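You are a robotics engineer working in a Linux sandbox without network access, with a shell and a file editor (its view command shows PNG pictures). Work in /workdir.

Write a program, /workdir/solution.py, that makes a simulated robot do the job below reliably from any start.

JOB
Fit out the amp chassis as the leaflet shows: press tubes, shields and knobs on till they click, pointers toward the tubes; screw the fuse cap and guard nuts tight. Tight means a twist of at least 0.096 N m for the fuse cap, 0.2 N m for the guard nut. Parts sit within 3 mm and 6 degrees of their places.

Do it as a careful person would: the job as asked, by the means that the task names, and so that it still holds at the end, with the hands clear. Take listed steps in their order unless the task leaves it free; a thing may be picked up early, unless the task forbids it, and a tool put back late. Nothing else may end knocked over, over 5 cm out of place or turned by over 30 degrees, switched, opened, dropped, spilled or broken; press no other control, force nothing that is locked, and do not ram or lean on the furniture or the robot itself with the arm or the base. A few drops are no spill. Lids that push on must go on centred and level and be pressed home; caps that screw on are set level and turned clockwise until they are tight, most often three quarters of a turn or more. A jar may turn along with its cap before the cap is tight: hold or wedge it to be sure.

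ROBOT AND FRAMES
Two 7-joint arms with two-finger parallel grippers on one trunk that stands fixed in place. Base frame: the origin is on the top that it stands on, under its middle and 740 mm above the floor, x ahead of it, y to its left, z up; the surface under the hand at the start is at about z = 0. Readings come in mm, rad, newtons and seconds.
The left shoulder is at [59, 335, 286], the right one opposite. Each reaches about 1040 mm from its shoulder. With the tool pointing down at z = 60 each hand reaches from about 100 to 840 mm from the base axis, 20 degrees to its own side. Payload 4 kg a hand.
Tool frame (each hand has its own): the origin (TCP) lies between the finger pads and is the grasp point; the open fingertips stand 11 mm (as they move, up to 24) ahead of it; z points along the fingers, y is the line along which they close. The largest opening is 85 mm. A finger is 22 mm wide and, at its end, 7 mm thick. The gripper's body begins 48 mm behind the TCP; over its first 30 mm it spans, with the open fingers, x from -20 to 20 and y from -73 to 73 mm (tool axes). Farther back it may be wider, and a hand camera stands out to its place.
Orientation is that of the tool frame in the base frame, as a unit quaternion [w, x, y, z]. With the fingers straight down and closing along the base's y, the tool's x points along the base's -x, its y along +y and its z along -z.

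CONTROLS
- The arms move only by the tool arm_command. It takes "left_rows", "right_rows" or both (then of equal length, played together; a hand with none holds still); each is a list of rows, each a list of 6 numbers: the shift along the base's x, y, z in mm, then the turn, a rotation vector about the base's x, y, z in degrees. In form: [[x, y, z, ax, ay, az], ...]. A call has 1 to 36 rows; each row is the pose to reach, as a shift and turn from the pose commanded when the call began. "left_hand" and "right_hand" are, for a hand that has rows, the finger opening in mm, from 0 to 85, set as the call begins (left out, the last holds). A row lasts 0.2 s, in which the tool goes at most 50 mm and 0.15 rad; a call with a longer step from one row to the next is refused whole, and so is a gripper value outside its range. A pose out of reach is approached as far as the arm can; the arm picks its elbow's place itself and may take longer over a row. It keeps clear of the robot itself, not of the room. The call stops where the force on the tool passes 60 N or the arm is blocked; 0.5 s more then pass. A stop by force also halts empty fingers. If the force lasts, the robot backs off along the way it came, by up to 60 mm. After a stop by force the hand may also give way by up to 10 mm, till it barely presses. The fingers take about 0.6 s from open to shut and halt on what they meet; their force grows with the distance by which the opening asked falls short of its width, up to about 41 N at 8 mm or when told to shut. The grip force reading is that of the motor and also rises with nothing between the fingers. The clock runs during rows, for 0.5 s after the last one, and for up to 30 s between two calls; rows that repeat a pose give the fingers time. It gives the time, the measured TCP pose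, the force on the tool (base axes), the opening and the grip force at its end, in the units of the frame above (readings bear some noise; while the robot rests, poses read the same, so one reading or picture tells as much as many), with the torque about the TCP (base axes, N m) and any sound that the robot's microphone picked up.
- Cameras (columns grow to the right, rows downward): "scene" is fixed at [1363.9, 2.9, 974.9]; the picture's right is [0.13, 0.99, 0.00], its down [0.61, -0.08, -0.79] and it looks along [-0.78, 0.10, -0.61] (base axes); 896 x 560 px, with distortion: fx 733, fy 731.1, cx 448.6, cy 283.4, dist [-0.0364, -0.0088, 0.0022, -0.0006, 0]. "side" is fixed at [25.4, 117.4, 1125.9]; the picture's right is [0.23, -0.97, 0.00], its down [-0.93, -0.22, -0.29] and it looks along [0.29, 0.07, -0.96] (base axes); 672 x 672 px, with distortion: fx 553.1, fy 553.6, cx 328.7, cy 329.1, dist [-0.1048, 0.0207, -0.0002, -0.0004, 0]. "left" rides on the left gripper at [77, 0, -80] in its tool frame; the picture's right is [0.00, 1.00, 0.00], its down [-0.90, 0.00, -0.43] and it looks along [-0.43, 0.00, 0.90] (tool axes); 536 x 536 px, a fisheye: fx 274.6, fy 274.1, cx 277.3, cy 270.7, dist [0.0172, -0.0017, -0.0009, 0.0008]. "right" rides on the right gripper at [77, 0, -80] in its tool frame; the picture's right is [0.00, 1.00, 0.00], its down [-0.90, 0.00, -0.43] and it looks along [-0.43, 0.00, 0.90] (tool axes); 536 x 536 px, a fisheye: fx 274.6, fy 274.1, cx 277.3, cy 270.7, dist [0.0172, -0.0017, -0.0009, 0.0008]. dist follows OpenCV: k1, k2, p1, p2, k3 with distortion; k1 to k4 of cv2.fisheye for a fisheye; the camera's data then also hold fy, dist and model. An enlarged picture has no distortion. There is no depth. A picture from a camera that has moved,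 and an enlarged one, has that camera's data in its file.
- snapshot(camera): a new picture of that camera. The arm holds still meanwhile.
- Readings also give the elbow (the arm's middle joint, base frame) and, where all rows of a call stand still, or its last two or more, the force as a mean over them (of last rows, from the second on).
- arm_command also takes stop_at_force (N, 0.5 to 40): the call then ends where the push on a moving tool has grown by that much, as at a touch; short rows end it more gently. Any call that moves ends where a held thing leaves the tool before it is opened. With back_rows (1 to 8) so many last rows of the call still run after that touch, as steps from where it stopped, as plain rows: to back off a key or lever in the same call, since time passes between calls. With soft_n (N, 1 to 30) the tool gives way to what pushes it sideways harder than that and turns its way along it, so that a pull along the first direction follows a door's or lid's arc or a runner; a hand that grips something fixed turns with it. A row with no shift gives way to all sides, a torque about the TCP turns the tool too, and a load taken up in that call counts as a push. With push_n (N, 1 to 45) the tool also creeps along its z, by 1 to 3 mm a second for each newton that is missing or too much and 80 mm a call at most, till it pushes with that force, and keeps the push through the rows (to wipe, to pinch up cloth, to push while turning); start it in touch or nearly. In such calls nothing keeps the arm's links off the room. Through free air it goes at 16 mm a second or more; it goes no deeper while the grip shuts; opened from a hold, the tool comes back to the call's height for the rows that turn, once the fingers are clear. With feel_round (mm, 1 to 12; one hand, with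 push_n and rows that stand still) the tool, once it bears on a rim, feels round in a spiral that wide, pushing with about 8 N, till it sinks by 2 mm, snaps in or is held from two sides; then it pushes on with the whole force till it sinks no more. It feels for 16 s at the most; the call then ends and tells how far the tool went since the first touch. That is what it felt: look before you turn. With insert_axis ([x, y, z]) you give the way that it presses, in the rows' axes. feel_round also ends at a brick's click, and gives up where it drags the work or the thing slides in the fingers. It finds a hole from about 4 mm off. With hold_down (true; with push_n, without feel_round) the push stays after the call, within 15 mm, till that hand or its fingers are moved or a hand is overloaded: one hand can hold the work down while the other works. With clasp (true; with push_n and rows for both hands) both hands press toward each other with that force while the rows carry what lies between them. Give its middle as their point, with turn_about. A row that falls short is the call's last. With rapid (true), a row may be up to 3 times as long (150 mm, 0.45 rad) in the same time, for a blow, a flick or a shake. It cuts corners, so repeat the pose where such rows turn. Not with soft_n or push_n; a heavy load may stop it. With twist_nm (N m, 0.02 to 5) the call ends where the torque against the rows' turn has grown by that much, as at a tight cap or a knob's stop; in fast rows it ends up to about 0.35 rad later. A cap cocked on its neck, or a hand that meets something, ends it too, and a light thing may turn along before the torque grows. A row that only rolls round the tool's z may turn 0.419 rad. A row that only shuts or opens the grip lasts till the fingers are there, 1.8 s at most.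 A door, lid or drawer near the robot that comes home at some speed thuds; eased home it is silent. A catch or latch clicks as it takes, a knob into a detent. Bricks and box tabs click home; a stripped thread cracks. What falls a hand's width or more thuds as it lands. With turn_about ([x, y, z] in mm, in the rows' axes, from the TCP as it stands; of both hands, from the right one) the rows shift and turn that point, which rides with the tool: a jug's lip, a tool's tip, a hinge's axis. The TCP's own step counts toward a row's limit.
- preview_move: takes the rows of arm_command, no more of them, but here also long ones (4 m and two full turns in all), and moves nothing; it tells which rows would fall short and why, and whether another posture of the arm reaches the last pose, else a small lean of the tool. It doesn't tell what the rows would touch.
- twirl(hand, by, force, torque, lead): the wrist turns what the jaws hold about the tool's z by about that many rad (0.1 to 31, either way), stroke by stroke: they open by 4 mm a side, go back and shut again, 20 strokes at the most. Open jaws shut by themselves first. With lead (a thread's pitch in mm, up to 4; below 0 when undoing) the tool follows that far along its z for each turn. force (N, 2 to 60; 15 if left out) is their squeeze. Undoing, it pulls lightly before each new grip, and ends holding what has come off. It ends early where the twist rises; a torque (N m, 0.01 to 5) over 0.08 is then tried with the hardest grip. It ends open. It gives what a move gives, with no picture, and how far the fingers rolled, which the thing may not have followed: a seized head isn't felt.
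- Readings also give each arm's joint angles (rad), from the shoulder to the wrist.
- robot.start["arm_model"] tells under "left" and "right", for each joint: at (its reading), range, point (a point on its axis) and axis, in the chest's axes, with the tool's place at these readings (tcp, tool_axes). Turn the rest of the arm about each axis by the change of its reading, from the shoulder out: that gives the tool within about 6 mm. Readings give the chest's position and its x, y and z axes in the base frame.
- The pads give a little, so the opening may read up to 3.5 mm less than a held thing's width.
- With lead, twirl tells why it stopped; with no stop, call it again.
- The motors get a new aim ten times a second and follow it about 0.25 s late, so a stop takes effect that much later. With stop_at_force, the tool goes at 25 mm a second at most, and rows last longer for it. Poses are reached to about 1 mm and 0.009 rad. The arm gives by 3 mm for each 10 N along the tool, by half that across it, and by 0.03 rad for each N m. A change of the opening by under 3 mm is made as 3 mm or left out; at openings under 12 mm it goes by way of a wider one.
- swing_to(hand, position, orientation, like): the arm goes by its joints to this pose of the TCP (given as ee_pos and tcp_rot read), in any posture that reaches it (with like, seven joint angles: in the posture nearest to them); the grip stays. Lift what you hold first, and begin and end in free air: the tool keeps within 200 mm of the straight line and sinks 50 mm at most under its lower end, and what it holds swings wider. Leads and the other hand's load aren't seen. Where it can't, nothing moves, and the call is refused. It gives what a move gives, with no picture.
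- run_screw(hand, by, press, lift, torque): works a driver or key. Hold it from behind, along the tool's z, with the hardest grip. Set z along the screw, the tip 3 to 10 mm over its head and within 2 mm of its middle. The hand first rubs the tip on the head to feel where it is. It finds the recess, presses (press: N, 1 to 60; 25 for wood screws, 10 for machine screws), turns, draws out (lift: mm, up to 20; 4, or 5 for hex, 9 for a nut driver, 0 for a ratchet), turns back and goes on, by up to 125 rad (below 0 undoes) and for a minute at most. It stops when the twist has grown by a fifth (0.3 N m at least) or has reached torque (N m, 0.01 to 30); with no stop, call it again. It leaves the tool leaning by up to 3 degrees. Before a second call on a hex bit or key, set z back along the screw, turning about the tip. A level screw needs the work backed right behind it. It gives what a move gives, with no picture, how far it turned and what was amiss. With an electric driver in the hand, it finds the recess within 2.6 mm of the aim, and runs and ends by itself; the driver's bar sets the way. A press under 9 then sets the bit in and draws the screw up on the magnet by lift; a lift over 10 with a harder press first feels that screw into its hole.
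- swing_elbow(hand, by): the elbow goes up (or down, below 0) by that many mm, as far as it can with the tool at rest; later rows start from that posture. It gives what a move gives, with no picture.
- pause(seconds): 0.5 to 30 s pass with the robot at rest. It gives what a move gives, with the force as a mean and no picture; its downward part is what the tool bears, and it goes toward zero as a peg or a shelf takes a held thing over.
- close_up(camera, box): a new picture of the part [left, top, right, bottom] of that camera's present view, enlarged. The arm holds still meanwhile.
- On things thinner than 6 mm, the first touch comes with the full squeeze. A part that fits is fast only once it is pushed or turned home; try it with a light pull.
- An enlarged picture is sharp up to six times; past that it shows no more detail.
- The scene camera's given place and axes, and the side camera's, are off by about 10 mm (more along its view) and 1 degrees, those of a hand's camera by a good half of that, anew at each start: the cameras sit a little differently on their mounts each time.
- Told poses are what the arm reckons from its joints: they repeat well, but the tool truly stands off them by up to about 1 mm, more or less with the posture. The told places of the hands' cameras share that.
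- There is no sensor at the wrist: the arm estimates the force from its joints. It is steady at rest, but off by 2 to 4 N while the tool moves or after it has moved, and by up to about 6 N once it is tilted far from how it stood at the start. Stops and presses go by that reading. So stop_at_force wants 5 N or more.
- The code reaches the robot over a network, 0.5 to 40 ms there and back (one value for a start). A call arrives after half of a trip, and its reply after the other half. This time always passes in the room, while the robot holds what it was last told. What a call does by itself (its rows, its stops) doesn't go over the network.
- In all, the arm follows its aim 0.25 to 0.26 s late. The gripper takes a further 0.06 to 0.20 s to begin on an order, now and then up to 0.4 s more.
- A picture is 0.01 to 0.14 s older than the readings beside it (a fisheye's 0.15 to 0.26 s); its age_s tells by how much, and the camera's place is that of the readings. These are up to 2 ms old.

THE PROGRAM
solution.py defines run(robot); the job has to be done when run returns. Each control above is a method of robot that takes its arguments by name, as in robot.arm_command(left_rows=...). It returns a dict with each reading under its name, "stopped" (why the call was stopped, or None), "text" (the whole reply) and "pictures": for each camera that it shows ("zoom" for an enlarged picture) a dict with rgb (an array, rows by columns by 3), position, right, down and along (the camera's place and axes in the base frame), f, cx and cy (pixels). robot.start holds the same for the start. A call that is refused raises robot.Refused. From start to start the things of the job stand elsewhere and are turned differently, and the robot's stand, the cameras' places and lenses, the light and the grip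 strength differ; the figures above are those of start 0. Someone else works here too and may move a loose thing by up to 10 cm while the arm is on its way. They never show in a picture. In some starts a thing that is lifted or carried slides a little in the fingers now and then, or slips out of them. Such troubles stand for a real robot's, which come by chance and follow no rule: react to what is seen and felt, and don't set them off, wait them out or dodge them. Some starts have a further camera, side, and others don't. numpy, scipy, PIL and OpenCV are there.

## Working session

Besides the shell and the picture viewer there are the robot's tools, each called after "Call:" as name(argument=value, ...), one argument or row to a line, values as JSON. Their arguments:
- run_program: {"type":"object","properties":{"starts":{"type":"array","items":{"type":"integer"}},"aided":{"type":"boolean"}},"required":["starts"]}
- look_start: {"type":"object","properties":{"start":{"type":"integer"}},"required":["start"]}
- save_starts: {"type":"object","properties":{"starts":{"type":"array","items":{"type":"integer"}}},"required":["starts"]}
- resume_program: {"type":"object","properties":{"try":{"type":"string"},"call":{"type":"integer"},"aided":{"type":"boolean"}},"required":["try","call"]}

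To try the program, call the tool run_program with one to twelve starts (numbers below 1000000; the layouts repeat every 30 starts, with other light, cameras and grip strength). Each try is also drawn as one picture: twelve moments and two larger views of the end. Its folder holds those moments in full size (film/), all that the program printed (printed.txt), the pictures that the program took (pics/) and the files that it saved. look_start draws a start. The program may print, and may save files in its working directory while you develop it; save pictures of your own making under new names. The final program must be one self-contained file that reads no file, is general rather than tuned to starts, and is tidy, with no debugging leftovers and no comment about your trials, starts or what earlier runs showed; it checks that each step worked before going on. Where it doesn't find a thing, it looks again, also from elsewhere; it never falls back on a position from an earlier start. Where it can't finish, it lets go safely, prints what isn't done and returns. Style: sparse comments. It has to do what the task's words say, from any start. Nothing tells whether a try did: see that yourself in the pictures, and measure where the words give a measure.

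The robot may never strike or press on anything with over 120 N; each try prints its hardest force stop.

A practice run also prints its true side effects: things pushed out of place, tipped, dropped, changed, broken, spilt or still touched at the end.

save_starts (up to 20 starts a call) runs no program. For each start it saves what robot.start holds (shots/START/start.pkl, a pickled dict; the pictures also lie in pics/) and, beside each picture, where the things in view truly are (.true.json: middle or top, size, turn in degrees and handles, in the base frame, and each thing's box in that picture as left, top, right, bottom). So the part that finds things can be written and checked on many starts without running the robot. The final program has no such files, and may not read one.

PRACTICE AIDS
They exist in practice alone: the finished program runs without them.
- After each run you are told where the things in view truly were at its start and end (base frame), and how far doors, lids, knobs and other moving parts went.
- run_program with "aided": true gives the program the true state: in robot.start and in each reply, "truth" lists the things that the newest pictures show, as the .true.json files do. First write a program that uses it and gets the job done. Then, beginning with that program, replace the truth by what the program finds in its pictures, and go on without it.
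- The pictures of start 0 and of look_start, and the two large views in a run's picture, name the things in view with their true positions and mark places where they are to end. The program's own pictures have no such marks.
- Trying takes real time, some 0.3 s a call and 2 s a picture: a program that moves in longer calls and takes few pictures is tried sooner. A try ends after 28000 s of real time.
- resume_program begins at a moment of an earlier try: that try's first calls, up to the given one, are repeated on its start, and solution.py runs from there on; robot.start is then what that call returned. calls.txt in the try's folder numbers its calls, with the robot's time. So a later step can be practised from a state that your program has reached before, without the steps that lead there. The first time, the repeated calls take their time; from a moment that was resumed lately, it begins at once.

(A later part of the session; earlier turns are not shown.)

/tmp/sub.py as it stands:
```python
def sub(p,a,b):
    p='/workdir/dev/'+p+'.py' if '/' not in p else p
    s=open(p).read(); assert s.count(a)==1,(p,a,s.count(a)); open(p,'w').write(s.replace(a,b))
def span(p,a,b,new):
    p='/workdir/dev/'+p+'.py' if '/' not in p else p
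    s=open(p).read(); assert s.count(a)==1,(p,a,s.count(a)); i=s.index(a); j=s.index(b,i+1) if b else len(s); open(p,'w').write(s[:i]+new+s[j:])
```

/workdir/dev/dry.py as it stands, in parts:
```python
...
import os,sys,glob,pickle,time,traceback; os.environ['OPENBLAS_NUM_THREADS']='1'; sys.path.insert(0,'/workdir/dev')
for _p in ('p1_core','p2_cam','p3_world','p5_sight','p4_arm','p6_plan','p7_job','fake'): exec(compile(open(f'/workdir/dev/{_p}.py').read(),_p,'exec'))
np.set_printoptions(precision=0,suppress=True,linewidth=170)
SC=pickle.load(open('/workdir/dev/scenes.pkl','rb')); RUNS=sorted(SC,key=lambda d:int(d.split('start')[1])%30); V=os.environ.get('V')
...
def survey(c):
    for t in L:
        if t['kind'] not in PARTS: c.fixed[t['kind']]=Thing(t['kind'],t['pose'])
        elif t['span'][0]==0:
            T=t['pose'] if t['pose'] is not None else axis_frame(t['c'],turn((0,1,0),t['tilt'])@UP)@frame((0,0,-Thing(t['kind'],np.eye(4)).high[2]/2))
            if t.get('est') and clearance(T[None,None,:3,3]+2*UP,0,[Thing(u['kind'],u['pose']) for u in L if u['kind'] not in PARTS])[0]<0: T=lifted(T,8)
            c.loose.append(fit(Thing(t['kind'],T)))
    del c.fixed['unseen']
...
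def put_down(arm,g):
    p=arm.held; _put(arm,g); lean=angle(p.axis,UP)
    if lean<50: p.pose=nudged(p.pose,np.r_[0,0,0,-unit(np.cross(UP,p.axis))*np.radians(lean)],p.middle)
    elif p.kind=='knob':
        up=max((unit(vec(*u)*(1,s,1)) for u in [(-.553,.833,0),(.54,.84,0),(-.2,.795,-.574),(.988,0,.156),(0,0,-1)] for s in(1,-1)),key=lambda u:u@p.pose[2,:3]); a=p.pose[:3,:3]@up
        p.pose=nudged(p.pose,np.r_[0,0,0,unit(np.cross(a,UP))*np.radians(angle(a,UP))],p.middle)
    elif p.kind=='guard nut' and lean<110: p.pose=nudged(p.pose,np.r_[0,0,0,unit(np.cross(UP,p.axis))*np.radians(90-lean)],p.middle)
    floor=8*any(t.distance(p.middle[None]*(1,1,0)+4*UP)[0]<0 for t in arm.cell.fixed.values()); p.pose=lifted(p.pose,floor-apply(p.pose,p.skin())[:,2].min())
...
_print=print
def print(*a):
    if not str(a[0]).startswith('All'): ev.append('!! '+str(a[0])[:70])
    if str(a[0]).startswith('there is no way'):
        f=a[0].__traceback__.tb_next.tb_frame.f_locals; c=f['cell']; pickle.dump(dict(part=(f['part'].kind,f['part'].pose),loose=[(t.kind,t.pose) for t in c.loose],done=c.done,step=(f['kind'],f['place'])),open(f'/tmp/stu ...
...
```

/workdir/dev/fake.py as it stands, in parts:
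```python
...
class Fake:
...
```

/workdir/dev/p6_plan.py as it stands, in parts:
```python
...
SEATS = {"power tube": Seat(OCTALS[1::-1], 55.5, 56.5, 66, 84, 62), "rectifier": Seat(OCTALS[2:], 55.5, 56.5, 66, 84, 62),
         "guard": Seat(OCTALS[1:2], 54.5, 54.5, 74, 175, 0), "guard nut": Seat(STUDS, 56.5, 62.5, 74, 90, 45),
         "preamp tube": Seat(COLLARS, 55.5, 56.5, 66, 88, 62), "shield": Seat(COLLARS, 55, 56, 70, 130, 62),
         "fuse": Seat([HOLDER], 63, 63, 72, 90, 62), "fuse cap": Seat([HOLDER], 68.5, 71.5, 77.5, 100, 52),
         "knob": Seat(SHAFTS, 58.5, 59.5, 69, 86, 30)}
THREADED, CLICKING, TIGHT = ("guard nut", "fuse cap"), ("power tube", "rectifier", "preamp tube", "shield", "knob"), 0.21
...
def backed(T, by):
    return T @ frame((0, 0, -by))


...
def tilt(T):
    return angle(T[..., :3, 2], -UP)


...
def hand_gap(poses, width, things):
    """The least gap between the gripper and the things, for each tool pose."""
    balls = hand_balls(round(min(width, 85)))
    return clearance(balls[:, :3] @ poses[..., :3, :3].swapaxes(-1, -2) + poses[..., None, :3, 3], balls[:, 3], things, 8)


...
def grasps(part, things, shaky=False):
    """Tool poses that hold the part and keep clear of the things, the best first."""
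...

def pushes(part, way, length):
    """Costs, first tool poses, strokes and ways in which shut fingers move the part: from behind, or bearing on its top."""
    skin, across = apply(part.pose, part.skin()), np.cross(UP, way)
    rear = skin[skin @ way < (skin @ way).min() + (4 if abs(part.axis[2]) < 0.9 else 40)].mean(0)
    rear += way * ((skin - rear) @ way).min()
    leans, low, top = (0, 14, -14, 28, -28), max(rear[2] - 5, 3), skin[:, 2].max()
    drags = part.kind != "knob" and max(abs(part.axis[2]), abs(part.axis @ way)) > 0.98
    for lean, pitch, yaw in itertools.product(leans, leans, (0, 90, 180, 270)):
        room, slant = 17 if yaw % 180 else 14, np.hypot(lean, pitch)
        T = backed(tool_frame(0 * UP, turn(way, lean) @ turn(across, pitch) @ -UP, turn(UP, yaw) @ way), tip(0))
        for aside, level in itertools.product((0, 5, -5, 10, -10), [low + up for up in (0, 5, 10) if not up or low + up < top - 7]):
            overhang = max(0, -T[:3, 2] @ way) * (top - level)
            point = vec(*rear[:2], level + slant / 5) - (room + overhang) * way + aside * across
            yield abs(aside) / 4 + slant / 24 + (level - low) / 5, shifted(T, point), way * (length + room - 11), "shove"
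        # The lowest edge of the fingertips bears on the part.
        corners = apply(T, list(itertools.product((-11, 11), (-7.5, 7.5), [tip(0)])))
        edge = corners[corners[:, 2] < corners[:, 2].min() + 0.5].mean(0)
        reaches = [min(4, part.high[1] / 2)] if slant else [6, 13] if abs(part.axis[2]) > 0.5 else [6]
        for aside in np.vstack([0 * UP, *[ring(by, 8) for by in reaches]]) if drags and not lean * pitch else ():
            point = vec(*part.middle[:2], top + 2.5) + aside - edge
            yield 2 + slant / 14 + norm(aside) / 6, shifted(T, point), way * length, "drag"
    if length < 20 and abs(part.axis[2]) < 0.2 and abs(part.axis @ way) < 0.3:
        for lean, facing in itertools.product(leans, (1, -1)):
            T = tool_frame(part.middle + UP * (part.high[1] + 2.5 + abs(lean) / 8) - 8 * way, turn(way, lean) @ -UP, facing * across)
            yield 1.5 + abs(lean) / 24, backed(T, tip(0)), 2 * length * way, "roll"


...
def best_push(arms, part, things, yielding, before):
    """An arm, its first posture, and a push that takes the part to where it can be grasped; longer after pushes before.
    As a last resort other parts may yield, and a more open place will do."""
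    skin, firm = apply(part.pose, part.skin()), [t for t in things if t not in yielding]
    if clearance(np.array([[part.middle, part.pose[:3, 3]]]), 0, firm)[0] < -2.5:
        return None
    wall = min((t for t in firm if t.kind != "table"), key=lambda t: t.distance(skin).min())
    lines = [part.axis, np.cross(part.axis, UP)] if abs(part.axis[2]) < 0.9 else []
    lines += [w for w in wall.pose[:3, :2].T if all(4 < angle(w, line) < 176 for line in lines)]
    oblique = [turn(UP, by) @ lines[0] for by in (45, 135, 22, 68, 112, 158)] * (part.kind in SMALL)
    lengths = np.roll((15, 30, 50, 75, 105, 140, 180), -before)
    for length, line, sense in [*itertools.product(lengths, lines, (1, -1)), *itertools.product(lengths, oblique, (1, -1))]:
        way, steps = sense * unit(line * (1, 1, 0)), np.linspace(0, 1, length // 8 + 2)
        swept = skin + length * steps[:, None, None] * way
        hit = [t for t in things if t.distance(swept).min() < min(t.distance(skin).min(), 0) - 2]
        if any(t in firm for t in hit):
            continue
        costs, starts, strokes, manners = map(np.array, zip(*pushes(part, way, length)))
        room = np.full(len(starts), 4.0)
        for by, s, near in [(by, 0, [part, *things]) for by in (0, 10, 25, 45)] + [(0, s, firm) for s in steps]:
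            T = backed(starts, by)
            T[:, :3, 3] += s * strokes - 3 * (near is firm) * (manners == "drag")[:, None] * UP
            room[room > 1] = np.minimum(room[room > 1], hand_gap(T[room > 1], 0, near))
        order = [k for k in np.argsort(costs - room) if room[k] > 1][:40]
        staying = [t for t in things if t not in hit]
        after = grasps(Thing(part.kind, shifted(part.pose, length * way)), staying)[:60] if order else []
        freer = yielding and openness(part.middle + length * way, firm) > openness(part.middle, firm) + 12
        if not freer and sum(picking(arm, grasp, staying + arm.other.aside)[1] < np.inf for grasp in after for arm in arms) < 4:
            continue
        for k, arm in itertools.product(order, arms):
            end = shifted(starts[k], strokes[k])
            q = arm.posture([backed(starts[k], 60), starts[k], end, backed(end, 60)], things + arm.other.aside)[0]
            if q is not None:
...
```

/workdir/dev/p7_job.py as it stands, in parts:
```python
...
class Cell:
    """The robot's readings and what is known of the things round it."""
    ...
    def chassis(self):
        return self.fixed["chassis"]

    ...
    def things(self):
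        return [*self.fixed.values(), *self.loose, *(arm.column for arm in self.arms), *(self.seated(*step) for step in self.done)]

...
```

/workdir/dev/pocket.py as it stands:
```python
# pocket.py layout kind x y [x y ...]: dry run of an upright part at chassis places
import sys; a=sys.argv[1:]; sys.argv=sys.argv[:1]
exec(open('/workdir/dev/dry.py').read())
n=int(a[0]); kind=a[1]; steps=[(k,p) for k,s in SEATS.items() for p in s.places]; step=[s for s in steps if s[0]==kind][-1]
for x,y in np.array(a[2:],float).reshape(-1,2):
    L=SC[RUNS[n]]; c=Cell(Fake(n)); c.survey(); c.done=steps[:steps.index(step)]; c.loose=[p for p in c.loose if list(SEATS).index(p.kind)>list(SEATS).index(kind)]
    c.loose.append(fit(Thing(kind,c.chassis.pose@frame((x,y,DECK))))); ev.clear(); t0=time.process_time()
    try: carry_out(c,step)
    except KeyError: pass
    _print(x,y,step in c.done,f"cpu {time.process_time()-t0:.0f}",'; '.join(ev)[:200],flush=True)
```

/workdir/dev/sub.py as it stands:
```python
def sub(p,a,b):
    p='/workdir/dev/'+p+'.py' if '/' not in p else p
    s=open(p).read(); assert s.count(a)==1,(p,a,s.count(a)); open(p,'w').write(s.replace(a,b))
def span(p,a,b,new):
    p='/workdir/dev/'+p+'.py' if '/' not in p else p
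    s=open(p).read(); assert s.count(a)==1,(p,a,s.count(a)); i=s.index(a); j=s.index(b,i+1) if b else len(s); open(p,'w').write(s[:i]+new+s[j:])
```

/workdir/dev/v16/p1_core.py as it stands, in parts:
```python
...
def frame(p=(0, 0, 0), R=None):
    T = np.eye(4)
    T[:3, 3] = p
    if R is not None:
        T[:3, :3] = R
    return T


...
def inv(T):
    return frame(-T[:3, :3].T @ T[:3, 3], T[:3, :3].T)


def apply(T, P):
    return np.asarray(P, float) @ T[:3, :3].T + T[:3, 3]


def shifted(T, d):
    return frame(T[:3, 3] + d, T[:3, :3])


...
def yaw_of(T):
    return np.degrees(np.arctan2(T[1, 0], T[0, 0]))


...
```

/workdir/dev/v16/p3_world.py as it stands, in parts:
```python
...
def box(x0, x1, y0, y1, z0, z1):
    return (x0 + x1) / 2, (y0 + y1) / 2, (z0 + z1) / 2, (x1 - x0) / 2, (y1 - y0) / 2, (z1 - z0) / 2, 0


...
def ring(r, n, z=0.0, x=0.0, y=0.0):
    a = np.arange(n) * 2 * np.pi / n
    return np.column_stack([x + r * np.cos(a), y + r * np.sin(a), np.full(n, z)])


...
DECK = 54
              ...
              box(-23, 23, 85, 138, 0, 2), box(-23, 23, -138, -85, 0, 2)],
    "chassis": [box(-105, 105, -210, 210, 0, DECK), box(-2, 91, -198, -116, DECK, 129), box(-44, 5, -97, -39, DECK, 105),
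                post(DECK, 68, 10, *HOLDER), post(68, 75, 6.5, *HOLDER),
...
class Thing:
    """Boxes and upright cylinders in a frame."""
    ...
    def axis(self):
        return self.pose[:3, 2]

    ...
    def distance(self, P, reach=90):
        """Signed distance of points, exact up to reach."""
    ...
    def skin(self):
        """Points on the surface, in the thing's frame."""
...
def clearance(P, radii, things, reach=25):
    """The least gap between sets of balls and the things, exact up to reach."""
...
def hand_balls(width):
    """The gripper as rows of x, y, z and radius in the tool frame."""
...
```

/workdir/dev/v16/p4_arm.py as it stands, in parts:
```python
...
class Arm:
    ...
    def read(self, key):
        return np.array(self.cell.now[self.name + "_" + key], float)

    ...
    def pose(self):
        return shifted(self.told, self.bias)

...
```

```bash
cd /workdir/dev; cat > /tmp/why.py <<'E'
import sys; sys.argv=sys.argv[:1]
exec(open('/workdir/dev/dry.py').read())
n=9; kind='guard nut'; steps=[(k,p) for k,s in SEATS.items() for p in s.places]; step=[s for s in steps if s[0]==kind][-1]
for x,y in ((22,-106),(20,-50)):
    L=SC[RUNS[n]]; c=Cell(Fake(n)); c.survey(); c.done=steps[:steps.index(step)]; c.loose=[]
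    part=Thing(kind,c.chassis.pose@frame((x,y,DECK))); things=c.things; C=c.chassis.pose; B=hand_balls(0)
    _print('gap of part',clearance(apply(part.pose,part.skin())[None],0,things))
    for name,way in (('+X',C[:3,0]),('-Y',-C[:3,1]),('+Y',C[:3,1])):
        R=[r for r in pushes(part,way,15) if r[3]=='drag']; T=np.array([r[1] for r in R]); T2=T.copy(); T2[:,2,3]-=3; g=hand_gap(T2,0,things); gp=hand_gap(T,0,[part])
        for k in np.argsort(-g)[:3]:
            P=apply(T2[k],B[:,:3]); d=np.array([t.distance(P,30)-B[:,3] for t in things]); i,j=np.unravel_index(d.argmin(),d.shape)
            _print(name,f'gap {g[k]:.1f} part {gp[k]:.1f} tilt {tilt(T[k]):.0f}',apply(inv(C),T[k][:3,3]),things[i].kind,B[j],apply(inv(C),P[j]))
E
python3 /tmp/why.py
```

```text
gap of part [-3.]
+X gap -0.3 part 2.5 tilt 0 [ 31. -97.  94.] room [   0.    0. -140.   42.] [ 31. -97. 231.]
+X gap -4.0 part 2.5 tilt 28 [ 19. -98.  94.] room [   0.    0. -140.   42.] [ 19. -33. 215.]
+X gap -4.0 part 2.5 tilt 28 [ 19. -98.  94.] room [   0.    0. -140.   42.] [ 19. -33. 215.]
-Y gap -0.3 part 2.5 tilt 0 [ 31. -97.  94.] room [   0.    0. -140.   42.] [ 31. -97. 231.]
-Y gap -4.0 part 2.5 tilt 28 [ 19. -98.  94.] room [   0.    0. -140.   42.] [ 19. -33. 215.]
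-Y gap -4.0 part 2.5 tilt 28 [ 19. -98.  94.] room [   0.    0. -140.   42.] [ 19. -33. 215.]
+Y gap -0.3 part 2.5 tilt 0 [ 31. -97.  94.] room [   0.    0. -140.   42.] [ 31. -97. 231.]
+Y gap -4.0 part 2.5 tilt 28 [ 19. -98.  94.] room [   0.    0. -140.   42.] [ 19. -33. 215.]
+Y gap -4.0 part 2.5 tilt 28 [ 19. -98.  94.] room [   0.    0. -140.   42.] [ 19. -33. 215.]
gap of part [-0.]
+X gap 0.8 part 2.5 tilt 14 [ 23. -50.  95.] room [   0.    0. -140.   42.] [ 56. -50. 228.]
+X gap 0.5 part 2.5 tilt 14 [ 25. -54.  96.] room [   0.    0. -140.   42.] [ -9. -54. 228.]
+X gap 0.5 part 2.5 tilt 14 [ 25. -54.  96.] room [   0.    0. -140.   42.] [ -9. -54. 228.]
-Y gap 0.8 part 2.5 tilt 14 [ 23. -50.  95.] room [   0.    0. -140.   42.] [ 56. -50. 228.]
-Y gap 0.5 part 2.5 tilt 14 [ 25. -54.  96.] room [   0.    0. -140.   42.] [ -9. -54. 228.]
-Y gap 0.5 part 2.5 tilt 14 [ 25. -54.  96.] room [   0.    0. -140.   42.] [ -9. -54. 228.]
+Y gap 0.8 part 2.5 tilt 14 [ 23. -50.  95.] room [   0.    0. -140.   42.] [ 56. -50. 228.]
+Y gap 0.5 part 2.5 tilt 14 [ 25. -54.  96.] room [   0.    0. -140.   42.] [ -9. -54. 228.]
+Y gap 0.5 part 2.5 tilt 14 [ 25. -54.  96.] room [   0.    0. -140.   42.] [ -9. -54. 228.]
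```

```bash
cd /workdir/dev; python3 - <<'E'
exec(open('/workdir/dev/sub.py').read())
sub('p3_world','box(-2, 91, -198, -116, DECK, 129)','box(-2, 91, -198, -117.5, DECK, 129)')
sub('p6_plan','*[ring(by, 8) for by in reaches]','*[ring(by, 16 if by > 6 else 8) for by in reaches]')
E
python3 pocket.py 9 "guard nut" 22 -106 19 -105 26 -105 > /tmp/a.txt & python3 pocket.py 5 "guard nut" 22 -106 -22 -117 -20 -150 > /tmp/b.txt; wait; cut -c1-220 /tmp/a.txt /tmp/b.txt; awk 'length>140' p[1-7]_*.py
```

```text
22.0 -106.0 False cpu 18 !! there is no way to take the next part
19.0 -105.0 False cpu 17 !! there is no way to take the next part
26.0 -105.0 True cpu 11 DRAG guard nut 75
22.0 -106.0 False cpu 18 !! there is no way to take the next part
-22.0 -117.0 True cpu 9 DRAG guard nut 15; PUT guard nut t0>0 s38 w25
-20.0 -150.0 True cpu 3 
```

```bash
cd /workdir/dev; cat > /tmp/why.py <<'E'
import sys; sys.argv=sys.argv[:1]
exec(open('/workdir/dev/dry.py').read())
n=9; kind='guard nut'; steps=[(k,p) for k,s in SEATS.items() for p in s.places]; step=[s for s in steps if s[0]==kind][-1]
for x,y in ((22,-106),):
    L=SC[RUNS[n]]; c=Cell(Fake(n)); c.survey(); c.done=steps[:steps.index(step)]; c.loose=[]
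    part=Thing(kind,c.chassis.pose@frame((x,y,DECK))); things=c.things; C=c.chassis.pose; B=hand_balls(0)
    for name,way in (('+X',C[:3,0]),):
        R=[r for r in pushes(part,way,15) if r[3]=='drag']; T=np.array([r[1] for r in R]); T2=T.copy(); T2[:,2,3]-=3; g=hand_gap(T2,0,things)
        for k in np.argsort(-g)[:8]:
            P=apply(T2[k],B[:,:3]); d=np.array([t.distance(P,90)-B[:,3] for t in things]); i,j=np.unravel_index(d.argmin(),d.shape)
            _print(name,f'gap {g[k]:.1f} tilt {tilt(T[k]):.0f} yaw {yaw_of(inv(C)@T[k]):.0f}',apply(inv(C),T[k][:3,3]),things[i].kind,B[j],apply(inv(C),P[j]),[round(hand_gap(shifted(T2[k],s*way)[None],0,things)[0],1) for s in (10,20,30,50,75)],[round(hand_gap(backed(T[k],s)[None],0,things)[0],1) for s in (10,25,45)])
    sk=apply(part.pose,part.skin())
    for length in (15,30,50,75,105):
        after=grasps(Thing(kind,shifted(part.pose,length*C[:3,0])),things)[:60]
        _print(length,len(after),[t.kind for t in things if t.distance(sk+length*np.linspace(0,1,9)[:,None,None]*C[:3,0]).min()<min(t.distance(sk).min(),0)-2])
E
python3 /tmp/why.py
```

```text
+X gap -0.2 tilt 0 yaw -90 [ 31. -97.  94.] chassis [ -8.  24. -23.   9.] [  7. -89. 113.] [np.float64(1.2), np.float64(1.2), np.float64(1.2), np.float64(1.2), np.float64(3.7)] [np.float64(1.2), np.float64(5.5), np.float64(8.0)]
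+X gap -2.6 tilt 0 yaw -90 [ 27. -94.  94.] chassis [ -8.  19. -19.   8.] [  8. -86. 109.] [np.float64(2.7), np.float64(4.0), np.float64(4.0), np.float64(4.0), np.float64(5.1)] [np.float64(4.0), np.float64(8.0), np.float64(8.0)]
+X gap -3.0 tilt 0 yaw -90 [  34. -101.   94.] chassis [ 12.  -4. -24.   8.] [  38. -113.  114.] [np.float64(-3.0), np.float64(-3.0), np.float64(-3.0), np.float64(-3.0), np.float64(-0.5)] [np.float64(-3.0), np.float64(1.6), np.float64(5.0)]
+X gap -3.8 tilt 0 yaw -90 [  26. -102.   94.] chassis [ 12.  -4. -24.   8.] [  30. -114.  114.] [np.float64(-3.8), np.float64(-3.8), np.float64(-3.8), np.float64(-3.8), np.float64(-1.3)] [np.float64(-3.8), np.float64(1.0), np.float64(4.2)]
+X gap -4.0 tilt 28 yaw 180 [ 19. -98.  94.] guard [  0.  36. -88.  20.] [ 19. -25. 152.] [np.float64(-13.7), np.float64(-17.7), np.float64(-17.7), np.float64(-17.7), np.float64(-6.6)] [np.float64(-4.2), np.float64(-2.4), np.float64(-1.2)]
+X gap -4.0 tilt 28 yaw -0 [ 19. -98.  94.] guard [  0. -36. -88.  20.] [ 19. -25. 152.] [np.float64(-13.7), np.float64(-17.7), np.float64(-17.7), np.float64(-17.7), np.float64(-6.6)] [np.float64(-4.2), np.float64(-2.4), np.float64(-1.2)]
+X gap -4.0 tilt 28 yaw -0 [  18. -101.   94.] chassis [ -8. -24. -23.   9.] [ 10. -69. 100.] [np.float64(-11.3), np.float64(-14.8), np.float64(-14.8), np.float64(-14.8), np.float64(-6.9)] [np.float64(-3.0), np.float64(-1.3), np.float64(-0.0)]
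+X gap -4.0 tilt 28 yaw 180 [  18. -101.   94.] chassis [  8.  24. -23.   9.] [ 10. -69. 100.] [np.float64(-11.3), np.float64(-14.8), np.float64(-14.8), np.float64(-14.8), np.float64(-6.9)] [np.float64(-3.0), np.float64(-1.3), np.float64(-0.0)]
15 0 []
30 0 []
50 0 []
75 60 []
105 60 []
```

```bash
cd /workdir/dev; python3 - <<'E'
exec(open('/workdir/dev/sub.py').read())
sub('p6_plan','''        room = np.full(len(starts), 4.0)
''','''        room, least = np.full(len(starts), 4.0), -0.5 if yielding else 1
''')
sub('p6_plan','''s * strokes - 3 * (near is firm)''','''s * strokes - 2.5 * (near is firm)''')
sub('p6_plan','''            room[room > 1] = np.minimum(room[room > 1], hand_gap(T[room > 1], 0, near))
        order = [k for k in np.argsort(costs - room) if room[k] > 1][:40]
''','''            room[room > least] = np.minimum(room[room > least], hand_gap(T[room > least], 0, near))
        order = [k for k in np.argsort(costs - room) if room[k] > least][:40]
''')
sub('p6_plan','As a last resort other parts may yield, and a more open place will do.','As a last resort other parts may yield, the hand may graze, and a more open place will do.')
E
python3 pocket.py 9 "guard nut" 22 -106 19 -105 20 -50 > /tmp/a.txt & python3 pocket.py 5 "guard nut" 22 -106 15 -104 > /tmp/b.txt; wait; cut -c1-220 /tmp/a.txt /tmp/b.txt; awk 'length>140' p[1-7]_*.py
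```

```text
22.0 -106.0 True cpu 21 DRAG! guard nut 15; DRAG guard nut 50
19.0 -105.0 False cpu 19 !! there is no way to take the next part
20.0 -50.0 True cpu 24 DRAG! guard nut 30
22.0 -106.0 True cpu 21 DRAG! guard nut 15; DRAG guard nut 50
15.0 -104.0 False cpu 13 !! there is no way to take the next part
```

```bash
cd /workdir/dev; python3 - <<'E'
exec(open('/workdir/dev/sub.py').read())
sub('p6_plan','''def pushes(part, way, length):''','''def pushes(part, way, length, last_resort):''')
sub('p6_plan','''    drags = part.kind != "knob" and max(abs(part.axis[2]), abs(part.axis @ way)) > 0.98
''','''    drags = (part.kind in THREADED or last_resort and part.kind != "knob") and max(abs(part.axis[2]), abs(part.axis @ way)) > 0.99
''')
sub('p6_plan','zip(*pushes(part, way, length))','zip(*pushes(part, way, length, yielding))')
E
awk 'length>140' p[1-7]_*.py; sed -n '/^def pushes/,$p' p6_plan.py
nohup python3 dry.py $(seq 0 2 28) > /tmp/dry0.txt 2>&1 &
nohup python3 dry.py $(seq 1 2 29) > /tmp/dry1.txt 2>&1 &
sleep 540; cat /tmp/dry0.txt /tmp/dry1.txt | wc -l
```

```text
def pushes(part, way, length, last_resort):
    """Costs, first tool poses, strokes and ways in which shut fingers move the part: from behind, or bearing on its top."""
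    skin, across = apply(part.pose, part.skin()), np.cross(UP, way)
    rear = skin[skin @ way < (skin @ way).min() + (4 if abs(part.axis[2]) < 0.9 else 40)].mean(0)
    rear += way * ((skin - rear) @ way).min()
    leans, low, top = (0, 14, -14, 28, -28), max(rear[2] - 5, 3), skin[:, 2].max()
    drags = (part.kind in THREADED or last_resort and part.kind != "knob") and max(abs(part.axis[2]), abs(part.axis @ way)) > 0.99
    for lean, pitch, yaw in itertools.product(leans, leans, (0, 90, 180, 270)):
        room, slant = 17 if yaw % 180 else 14, np.hypot(lean, pitch)
        T = backed(tool_frame(0 * UP, turn(way, lean) @ turn(across, pitch) @ -UP, turn(UP, yaw) @ way), tip(0))
        for aside, level in itertools.product((0, 5, -5, 10, -10), [low + up for up in (0, 5, 10) if not up or low + up < top - 7]):
            overhang = max(0, -T[:3, 2] @ way) * (top - level)
            point = vec(*rear[:2], level + slant / 5) - (room + overhang) * way + aside * across
            yield abs(aside) / 4 + slant / 24 + (level - low) / 5, shifted(T, point), way * (length + room - 11), "shove"
        # The lowest edge of the fingertips bears on the part.
        corners = apply(T, list(itertools.product((-11, 11), (-7.5, 7.5), [tip(0)])))
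        edge = corners[corners[:, 2] < corners[:, 2].min() + 0.5].mean(0)
        reaches = [min(4, part.high[1] / 2)] if slant else [6, 13] if abs(part.axis[2]) > 0.5 else [6]
        for aside in np.vstack([0 * UP, *[ring(by, 16 if by > 6 else 8) for by in reaches]]) if drags and not lean * pitch else ():
            point = vec(*part.middle[:2], top + 2.5) + aside - edge
            yield 2 + slant / 14 + norm(aside) / 6, shifted(T, point), way * length, "drag"
    if length < 20 and abs(part.axis[2]) < 0.2 and abs(part.axis @ way) < 0.3:
        for lean, facing in itertools.product(leans, (1, -1)):
            T = tool_frame(part.middle + UP * (part.high[1] + 2.5 + abs(lean) / 8) - 8 * way, turn(way, lean) @ -UP, facing * across)
            yield 1.5 + abs(lean) / 24, backed(T, tip(0)), 2 * length * way, "roll"


def openness(point, things):
    return clearance(point + vec(25, 70)[:, None, None] * UP, 0, things, 60).sum()


def best_push(arms, part, things, yielding, before):
    """An arm, its first posture, and a push that takes the part to where it can be grasped; longer after pushes before.
    As a last resort other parts may yield, the hand may graze, and a more open place will do."""
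    skin, firm = apply(part.pose, part.skin()), [t for t in things if t not in yielding]
    if clearance(np.array([[part.middle, part.pose[:3, 3]]]), 0, firm)[0] < -2.5:
        return None
    wall = min((t for t in firm if t.kind != "table"), key=lambda t: t.distance(skin).min())
    lines = [part.axis, np.cross(part.axis, UP)] if abs(part.axis[2]) < 0.9 else []
    lines += [w for w in wall.pose[:3, :2].T if all(4 < angle(w, line) < 176 for line in lines)]
    oblique = [turn(UP, by) @ lines[0] for by in (45, 135, 22, 68, 112, 158)] * (part.kind in SMALL)
    lengths = np.roll((15, 30, 50, 75, 105, 140, 180), -before)
    for length, line, sense in [*itertools.product(lengths, lines, (1, -1)), *itertools.product(lengths, oblique, (1, -1))]:
        way, steps = sense * unit(line * (1, 1, 0)), np.linspace(0, 1, length // 8 + 2)
        swept = skin + length * steps[:, None, None] * way
        hit = [t for t in things if t.distance(swept).min() < min(t.distance(skin).min(), 0) - 2]
        if any(t in firm for t in hit):
            continue
        costs, starts, strokes, manners = map(np.array, zip(*pushes(part, way, length, yielding)))
        room, least = np.full(len(starts), 4.0), -0.5 if yielding else 1
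        for by, s, near in [(by, 0, [part, *things]) for by in (0, 10, 25, 45)] + [(0, s, firm) for s in steps]:
            T = backed(starts, by)
            T[:, :3, 3] += s * strokes - 2.5 * (near is firm) * (manners == "drag")[:, None] * UP
            room[room > least] = np.minimum(room[room > least], hand_gap(T[room > least], 0, near))
        order = [k for k in np.argsort(costs - room) if room[k] > least][:40]
        staying = [t for t in things if t not in hit]
        after = grasps(Thing(part.kind, shifted(part.pose, length * way)), staying)[:60] if order else []
        freer = yielding and openness(part.middle + length * way, firm) > openness(part.middle, firm) + 12
        if not freer and sum(picking(arm, grasp, staying + arm.other.aside)[1] < np.inf for grasp in after for arm in arms) < 4:
            continue
        for k, arm in itertools.product(order, arms):
            end = shifted(starts[k], strokes[k])
            q = arm.posture([backed(starts[k], 60), starts[k], end, backed(end, 60)], things + arm.other.aside)[0]
            if q is not None:
                return arm, q, starts[k], strokes[k], manners[k]
    return None
26
```

```bash
sleep 75; cat /tmp/dry0.txt /tmp/dry1.txt | sort -n | cut -c1-260; pgrep -f dry.py
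```

```text
0 robot 1136 cpu 35 SHOVE power tube 56; PUT power tube t93>90 s90 w33; PUT preamp tube t91>90 s90 w21; SHOVE preamp tube 108; PUT preamp tube t89>90 s90 w21
1 robot 1270 cpu 38 SHOVE preamp tube 56; PUT preamp tube t91>90 s90 w21; SHOVE preamp tube 81; PUT preamp tube t89>90 s90 w21; PUT fuse cap t90>0 s98 w24; PUT knob t0>0 s15 w32
2 robot 1519 cpu 40 SHOVE preamp tube 56; PUT preamp tube t91>90 s90 w21; PUT preamp tube t89>90 s90 w21; SHOVE shield 18; PUT shield t90>90 s90 w62; PUT fuse cap t89>90 s105 w24; SHOVE knob 33; PUT knob t0>0 s15 w32
3 robot 1267 cpu 29 PUT preamp tube t89>90 s110 w21; SHOVE preamp tube 108; PUT preamp tube t91>90 s90 w21; SHOVE preamp tube 56; PUT preamp tube t91>90 s90 w21
4 robot 1229 cpu 55 SHOVE preamp tube 186; PUT preamp tube t91>90 s90 w21; PUT knob t0>0 s38 w32; PUT knob t0>0 s0 w11; PUT knob t0>0 s15 w23; PUT knob t0>0 s0 w32
5 robot 1092 cpu 23 PUT preamp tube t114>90 s110 w21; PUT preamp tube t89>90 s90 w21; PUT shield t90>90 s90 w62
6 robot 1222 cpu 43 SHOVE power tube 18; SHOVE preamp tube 111; PUT preamp tube t89>90 s110 w21; SHOVE preamp tube 146; PUT preamp tube t91>90 s90 w21; PUT shield t90>90 s90 w32; PUT knob t0>0 s45 w32
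7 robot 1076 cpu 27 PUT guard nut t14>0 s38 w25; SHOVE preamp tube 81; PUT preamp tube t90>90 s90 w21; PUT shield t90>90 s110 w32
8 robot 1359 cpu 41 PUT power tube t93>90 s110 w33; SHOVE preamp tube 33; PUT preamp tube t90>90 s75 w21; PUT preamp tube t90>90 s90 w59; PUT shield t90>90 s110 w32 x2; PUT fuse cap t89>90 s105 w24; PUT knob t0>0 s15 w32
9 robot 1262 cpu 48 PUT preamp tube t91>90 s90 w21; PUT shield t90>90 s90 w32; PUT knob t0>0 s0 w11 x2; PUT knob t0>0 s15 w23
10 robot 1183 cpu 40 PUT guard nut t44>0 s45 w25; PUT preamp tube t90>90 s90 w21; SHOVE preamp tube 56; PUT preamp tube t90>90 s90 w21; PUT shield t90>90 s90 w62; SHOVE knob 21; PUT knob t0>0 s30 w32; PUT knob t0>0 s0 w32
11 robot 1158 cpu 36 PUT preamp tube t113>90 s110 w21; SHOVE preamp tube 81; SHOVE preamp tube 108; PUT preamp tube t91>90 s60 w21; PUT preamp tube t90>90 s90 w21; PUT shield t90>90 s90 w32
12 robot 1371 cpu 45 SHOVE shield 21; SHOVE preamp tube 33; SHOVE preamp tube 186; PUT preamp tube t90>90 s90 w21; PUT shield t90>90 s90 w32; PUT shield t90>90 s110 w32; PUT fuse cap t90>90 s106 w24; PUT fuse cap t90>0 s90 w24
13 robot 1537 cpu 44 PUT power tube t94>90 s90 w30; PUT preamp tube t83>90 s110 w21; SHOVE preamp tube 108; PUT shield t90>0 s60 w32; PUT shield t90>90 s90 w32; PUT knob t0>0 s15 w32; SHOVE knob 18; PUT knob t0>0 s30 w32
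14 robot 1099 cpu 27 PUT power tube t93>90 s90 w30; SHOVE preamp tube 21; PUT shield t90>90 s90 w62
15 robot 1420 cpu 44 PUT power tube t93>90 s90 w30; PUT rectifier t90>90 s90 w38; PUT preamp tube t89>90 s90 w21; PUT preamp tube t91>90 s90 w59 x2; PUT shield t90>90 s135 w32
16 robot 1314 cpu 42 PUT guard nut t36>0 s60 w25; SHOVE preamp tube 146; PUT preamp tube t90>90 s90 w21; SHOVE preamp tube 143; PUT preamp tube t89>90 s60 w21; PUT preamp tube t91>90 s90 w21; SHOVE knob 36
17 robot 1177 cpu 38 PUT guard nut t90>0 s82 w25; SHOVE preamp tube 111; PUT preamp tube t91>90 s90 w21; PUT shield t90>0 s60 w32; PUT shield t90>90 s110 w32; PUT knob t0>0 s15 w32
18 robot 1406 cpu 45 SHOVE preamp tube 56; SHOVE preamp tube 111; PUT preamp tube t90>90 s75 w21; SHOVE preamp tube 183; PUT shield t90>90 s90 w62; PUT shield t104>0 s60 w32; PUT knob t90>125 s90 w21; PUT knob t125>0 s109 w33
19 robot 1552 cpu 48 PUT power tube t94>90 s75 w30; PUT guard nut t34>0 s60 w25; SHOVE preamp tube 146; PUT preamp tube t91>90 s90 w21; SHOVE preamp tube 143; PUT shield t90>90 s135 w32; PUT shield t90>90 s90 w62; PUT knob t0>0 s15 w32
20 robot 1299 cpu 57 PUT rectifier t87>90 s90 w38; SHOVE power tube 81; PUT power tube t93>90 s90 w33; PUT shield t90>90 s90 w32; PUT shield t90>0 s60 w32; PUT knob t0>0 s0 w11; PUT knob t0>0 s15 w32; PUT knob t23>0 s0 w11
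21 robot 1398 cpu 49 PUT power tube t93>90 s90 w30; SHOVE guard nut 143; PUT guard nut t40>0 s38 w25; PUT preamp tube t91>90 s90 w59; SHOVE preamp tube 111; PUT fuse cap t90>0 s90 w24; SHOVE knob 18; PUT knob t0>0 s52 w32
22 robot 1223 cpu 47 PUT power tube t94>90 s90 w33; SHOVE preamp tube 56; PUT preamp tube t90>90 s90 w21; SHOVE preamp tube 108; PUT preamp tube t91>90 s90 w21; PUT shield t90>0 s60 w32; PUT fuse cap t90>0 s75 w24; PUT knob t0>0 s0 w11; PUT knob t0>0 s52 w32
23 robot 1083 cpu 33 SHOVE preamp tube 146; PUT preamp tube t90>90 s90 w21; PUT shield t90>90 s110 w32; PUT fuse cap t90>0 s75 w24
24 robot 1341 cpu 45 SHOVE preamp tube 111; PUT shield t90>90 s135 w32; PUT knob t0>0 s15 w32; SHOVE knob 33; PUT knob t24>0 s15 w23
25 robot 1008 cpu 24 PUT shield t101>90 s110 w32
26 robot 1076 cpu 27 PUT preamp tube t89>90 s90 w21; SHOVE preamp tube 81; PUT preamp tube t91>90 s90 w21
27 robot 1338 cpu 41 SHOVE preamp tube 56; PUT preamp tube t90>90 s90 w21; PUT preamp tube t91>90 s90 w21; SHOVE preamp tube 111; PUT preamp tube t90>90 s90 w21; PUT shield t90>90 s90 w32; PUT fuse cap t90>0 s75 w24; SHOVE knob 36; PUT knob t0>0 s38 w32
28 robot 976 cpu 27 PUT shield t90>90 s90 w32; PUT knob t0>0 s15 w32
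29 robot 1237 cpu 60 SHOVE guard nut 143; PUT guard nut t41>0 s38 w25; SHOVE preamp tube 146; PUT preamp tube t91>90 s90 w21; SHOVE preamp tube 143; PUT preamp tube t89>90 s90 w21; PUT shield t90>90 s90 w62; PUT knob t0>0 s45 w32
```

```bash
cd /workdir/dev; python3 build.py ../net3.pkl 20 final; mkdir -p v17; cp p[1-7]_*.py ../solution.py v17/; cd ..; python3 -c "
import ast,sys; s=open('solution.py').read(); ast.parse(s); print(max(map(len,s.split('\n'))), s.count('\n'))
import importlib.util as u; sp=u.spec_from_file_location('s','solution.py'); m=u.module_from_spec(sp); sp.loader.exec_module(m); print(m.run)"; rm -rf __pycache__; df -h . | tail -1; pgrep -fa python | head
```

```text
88070 176594
139 2402
<function run at 0x7faabc879a80>
/dev/vda        252G   17G   65G  21% /
```

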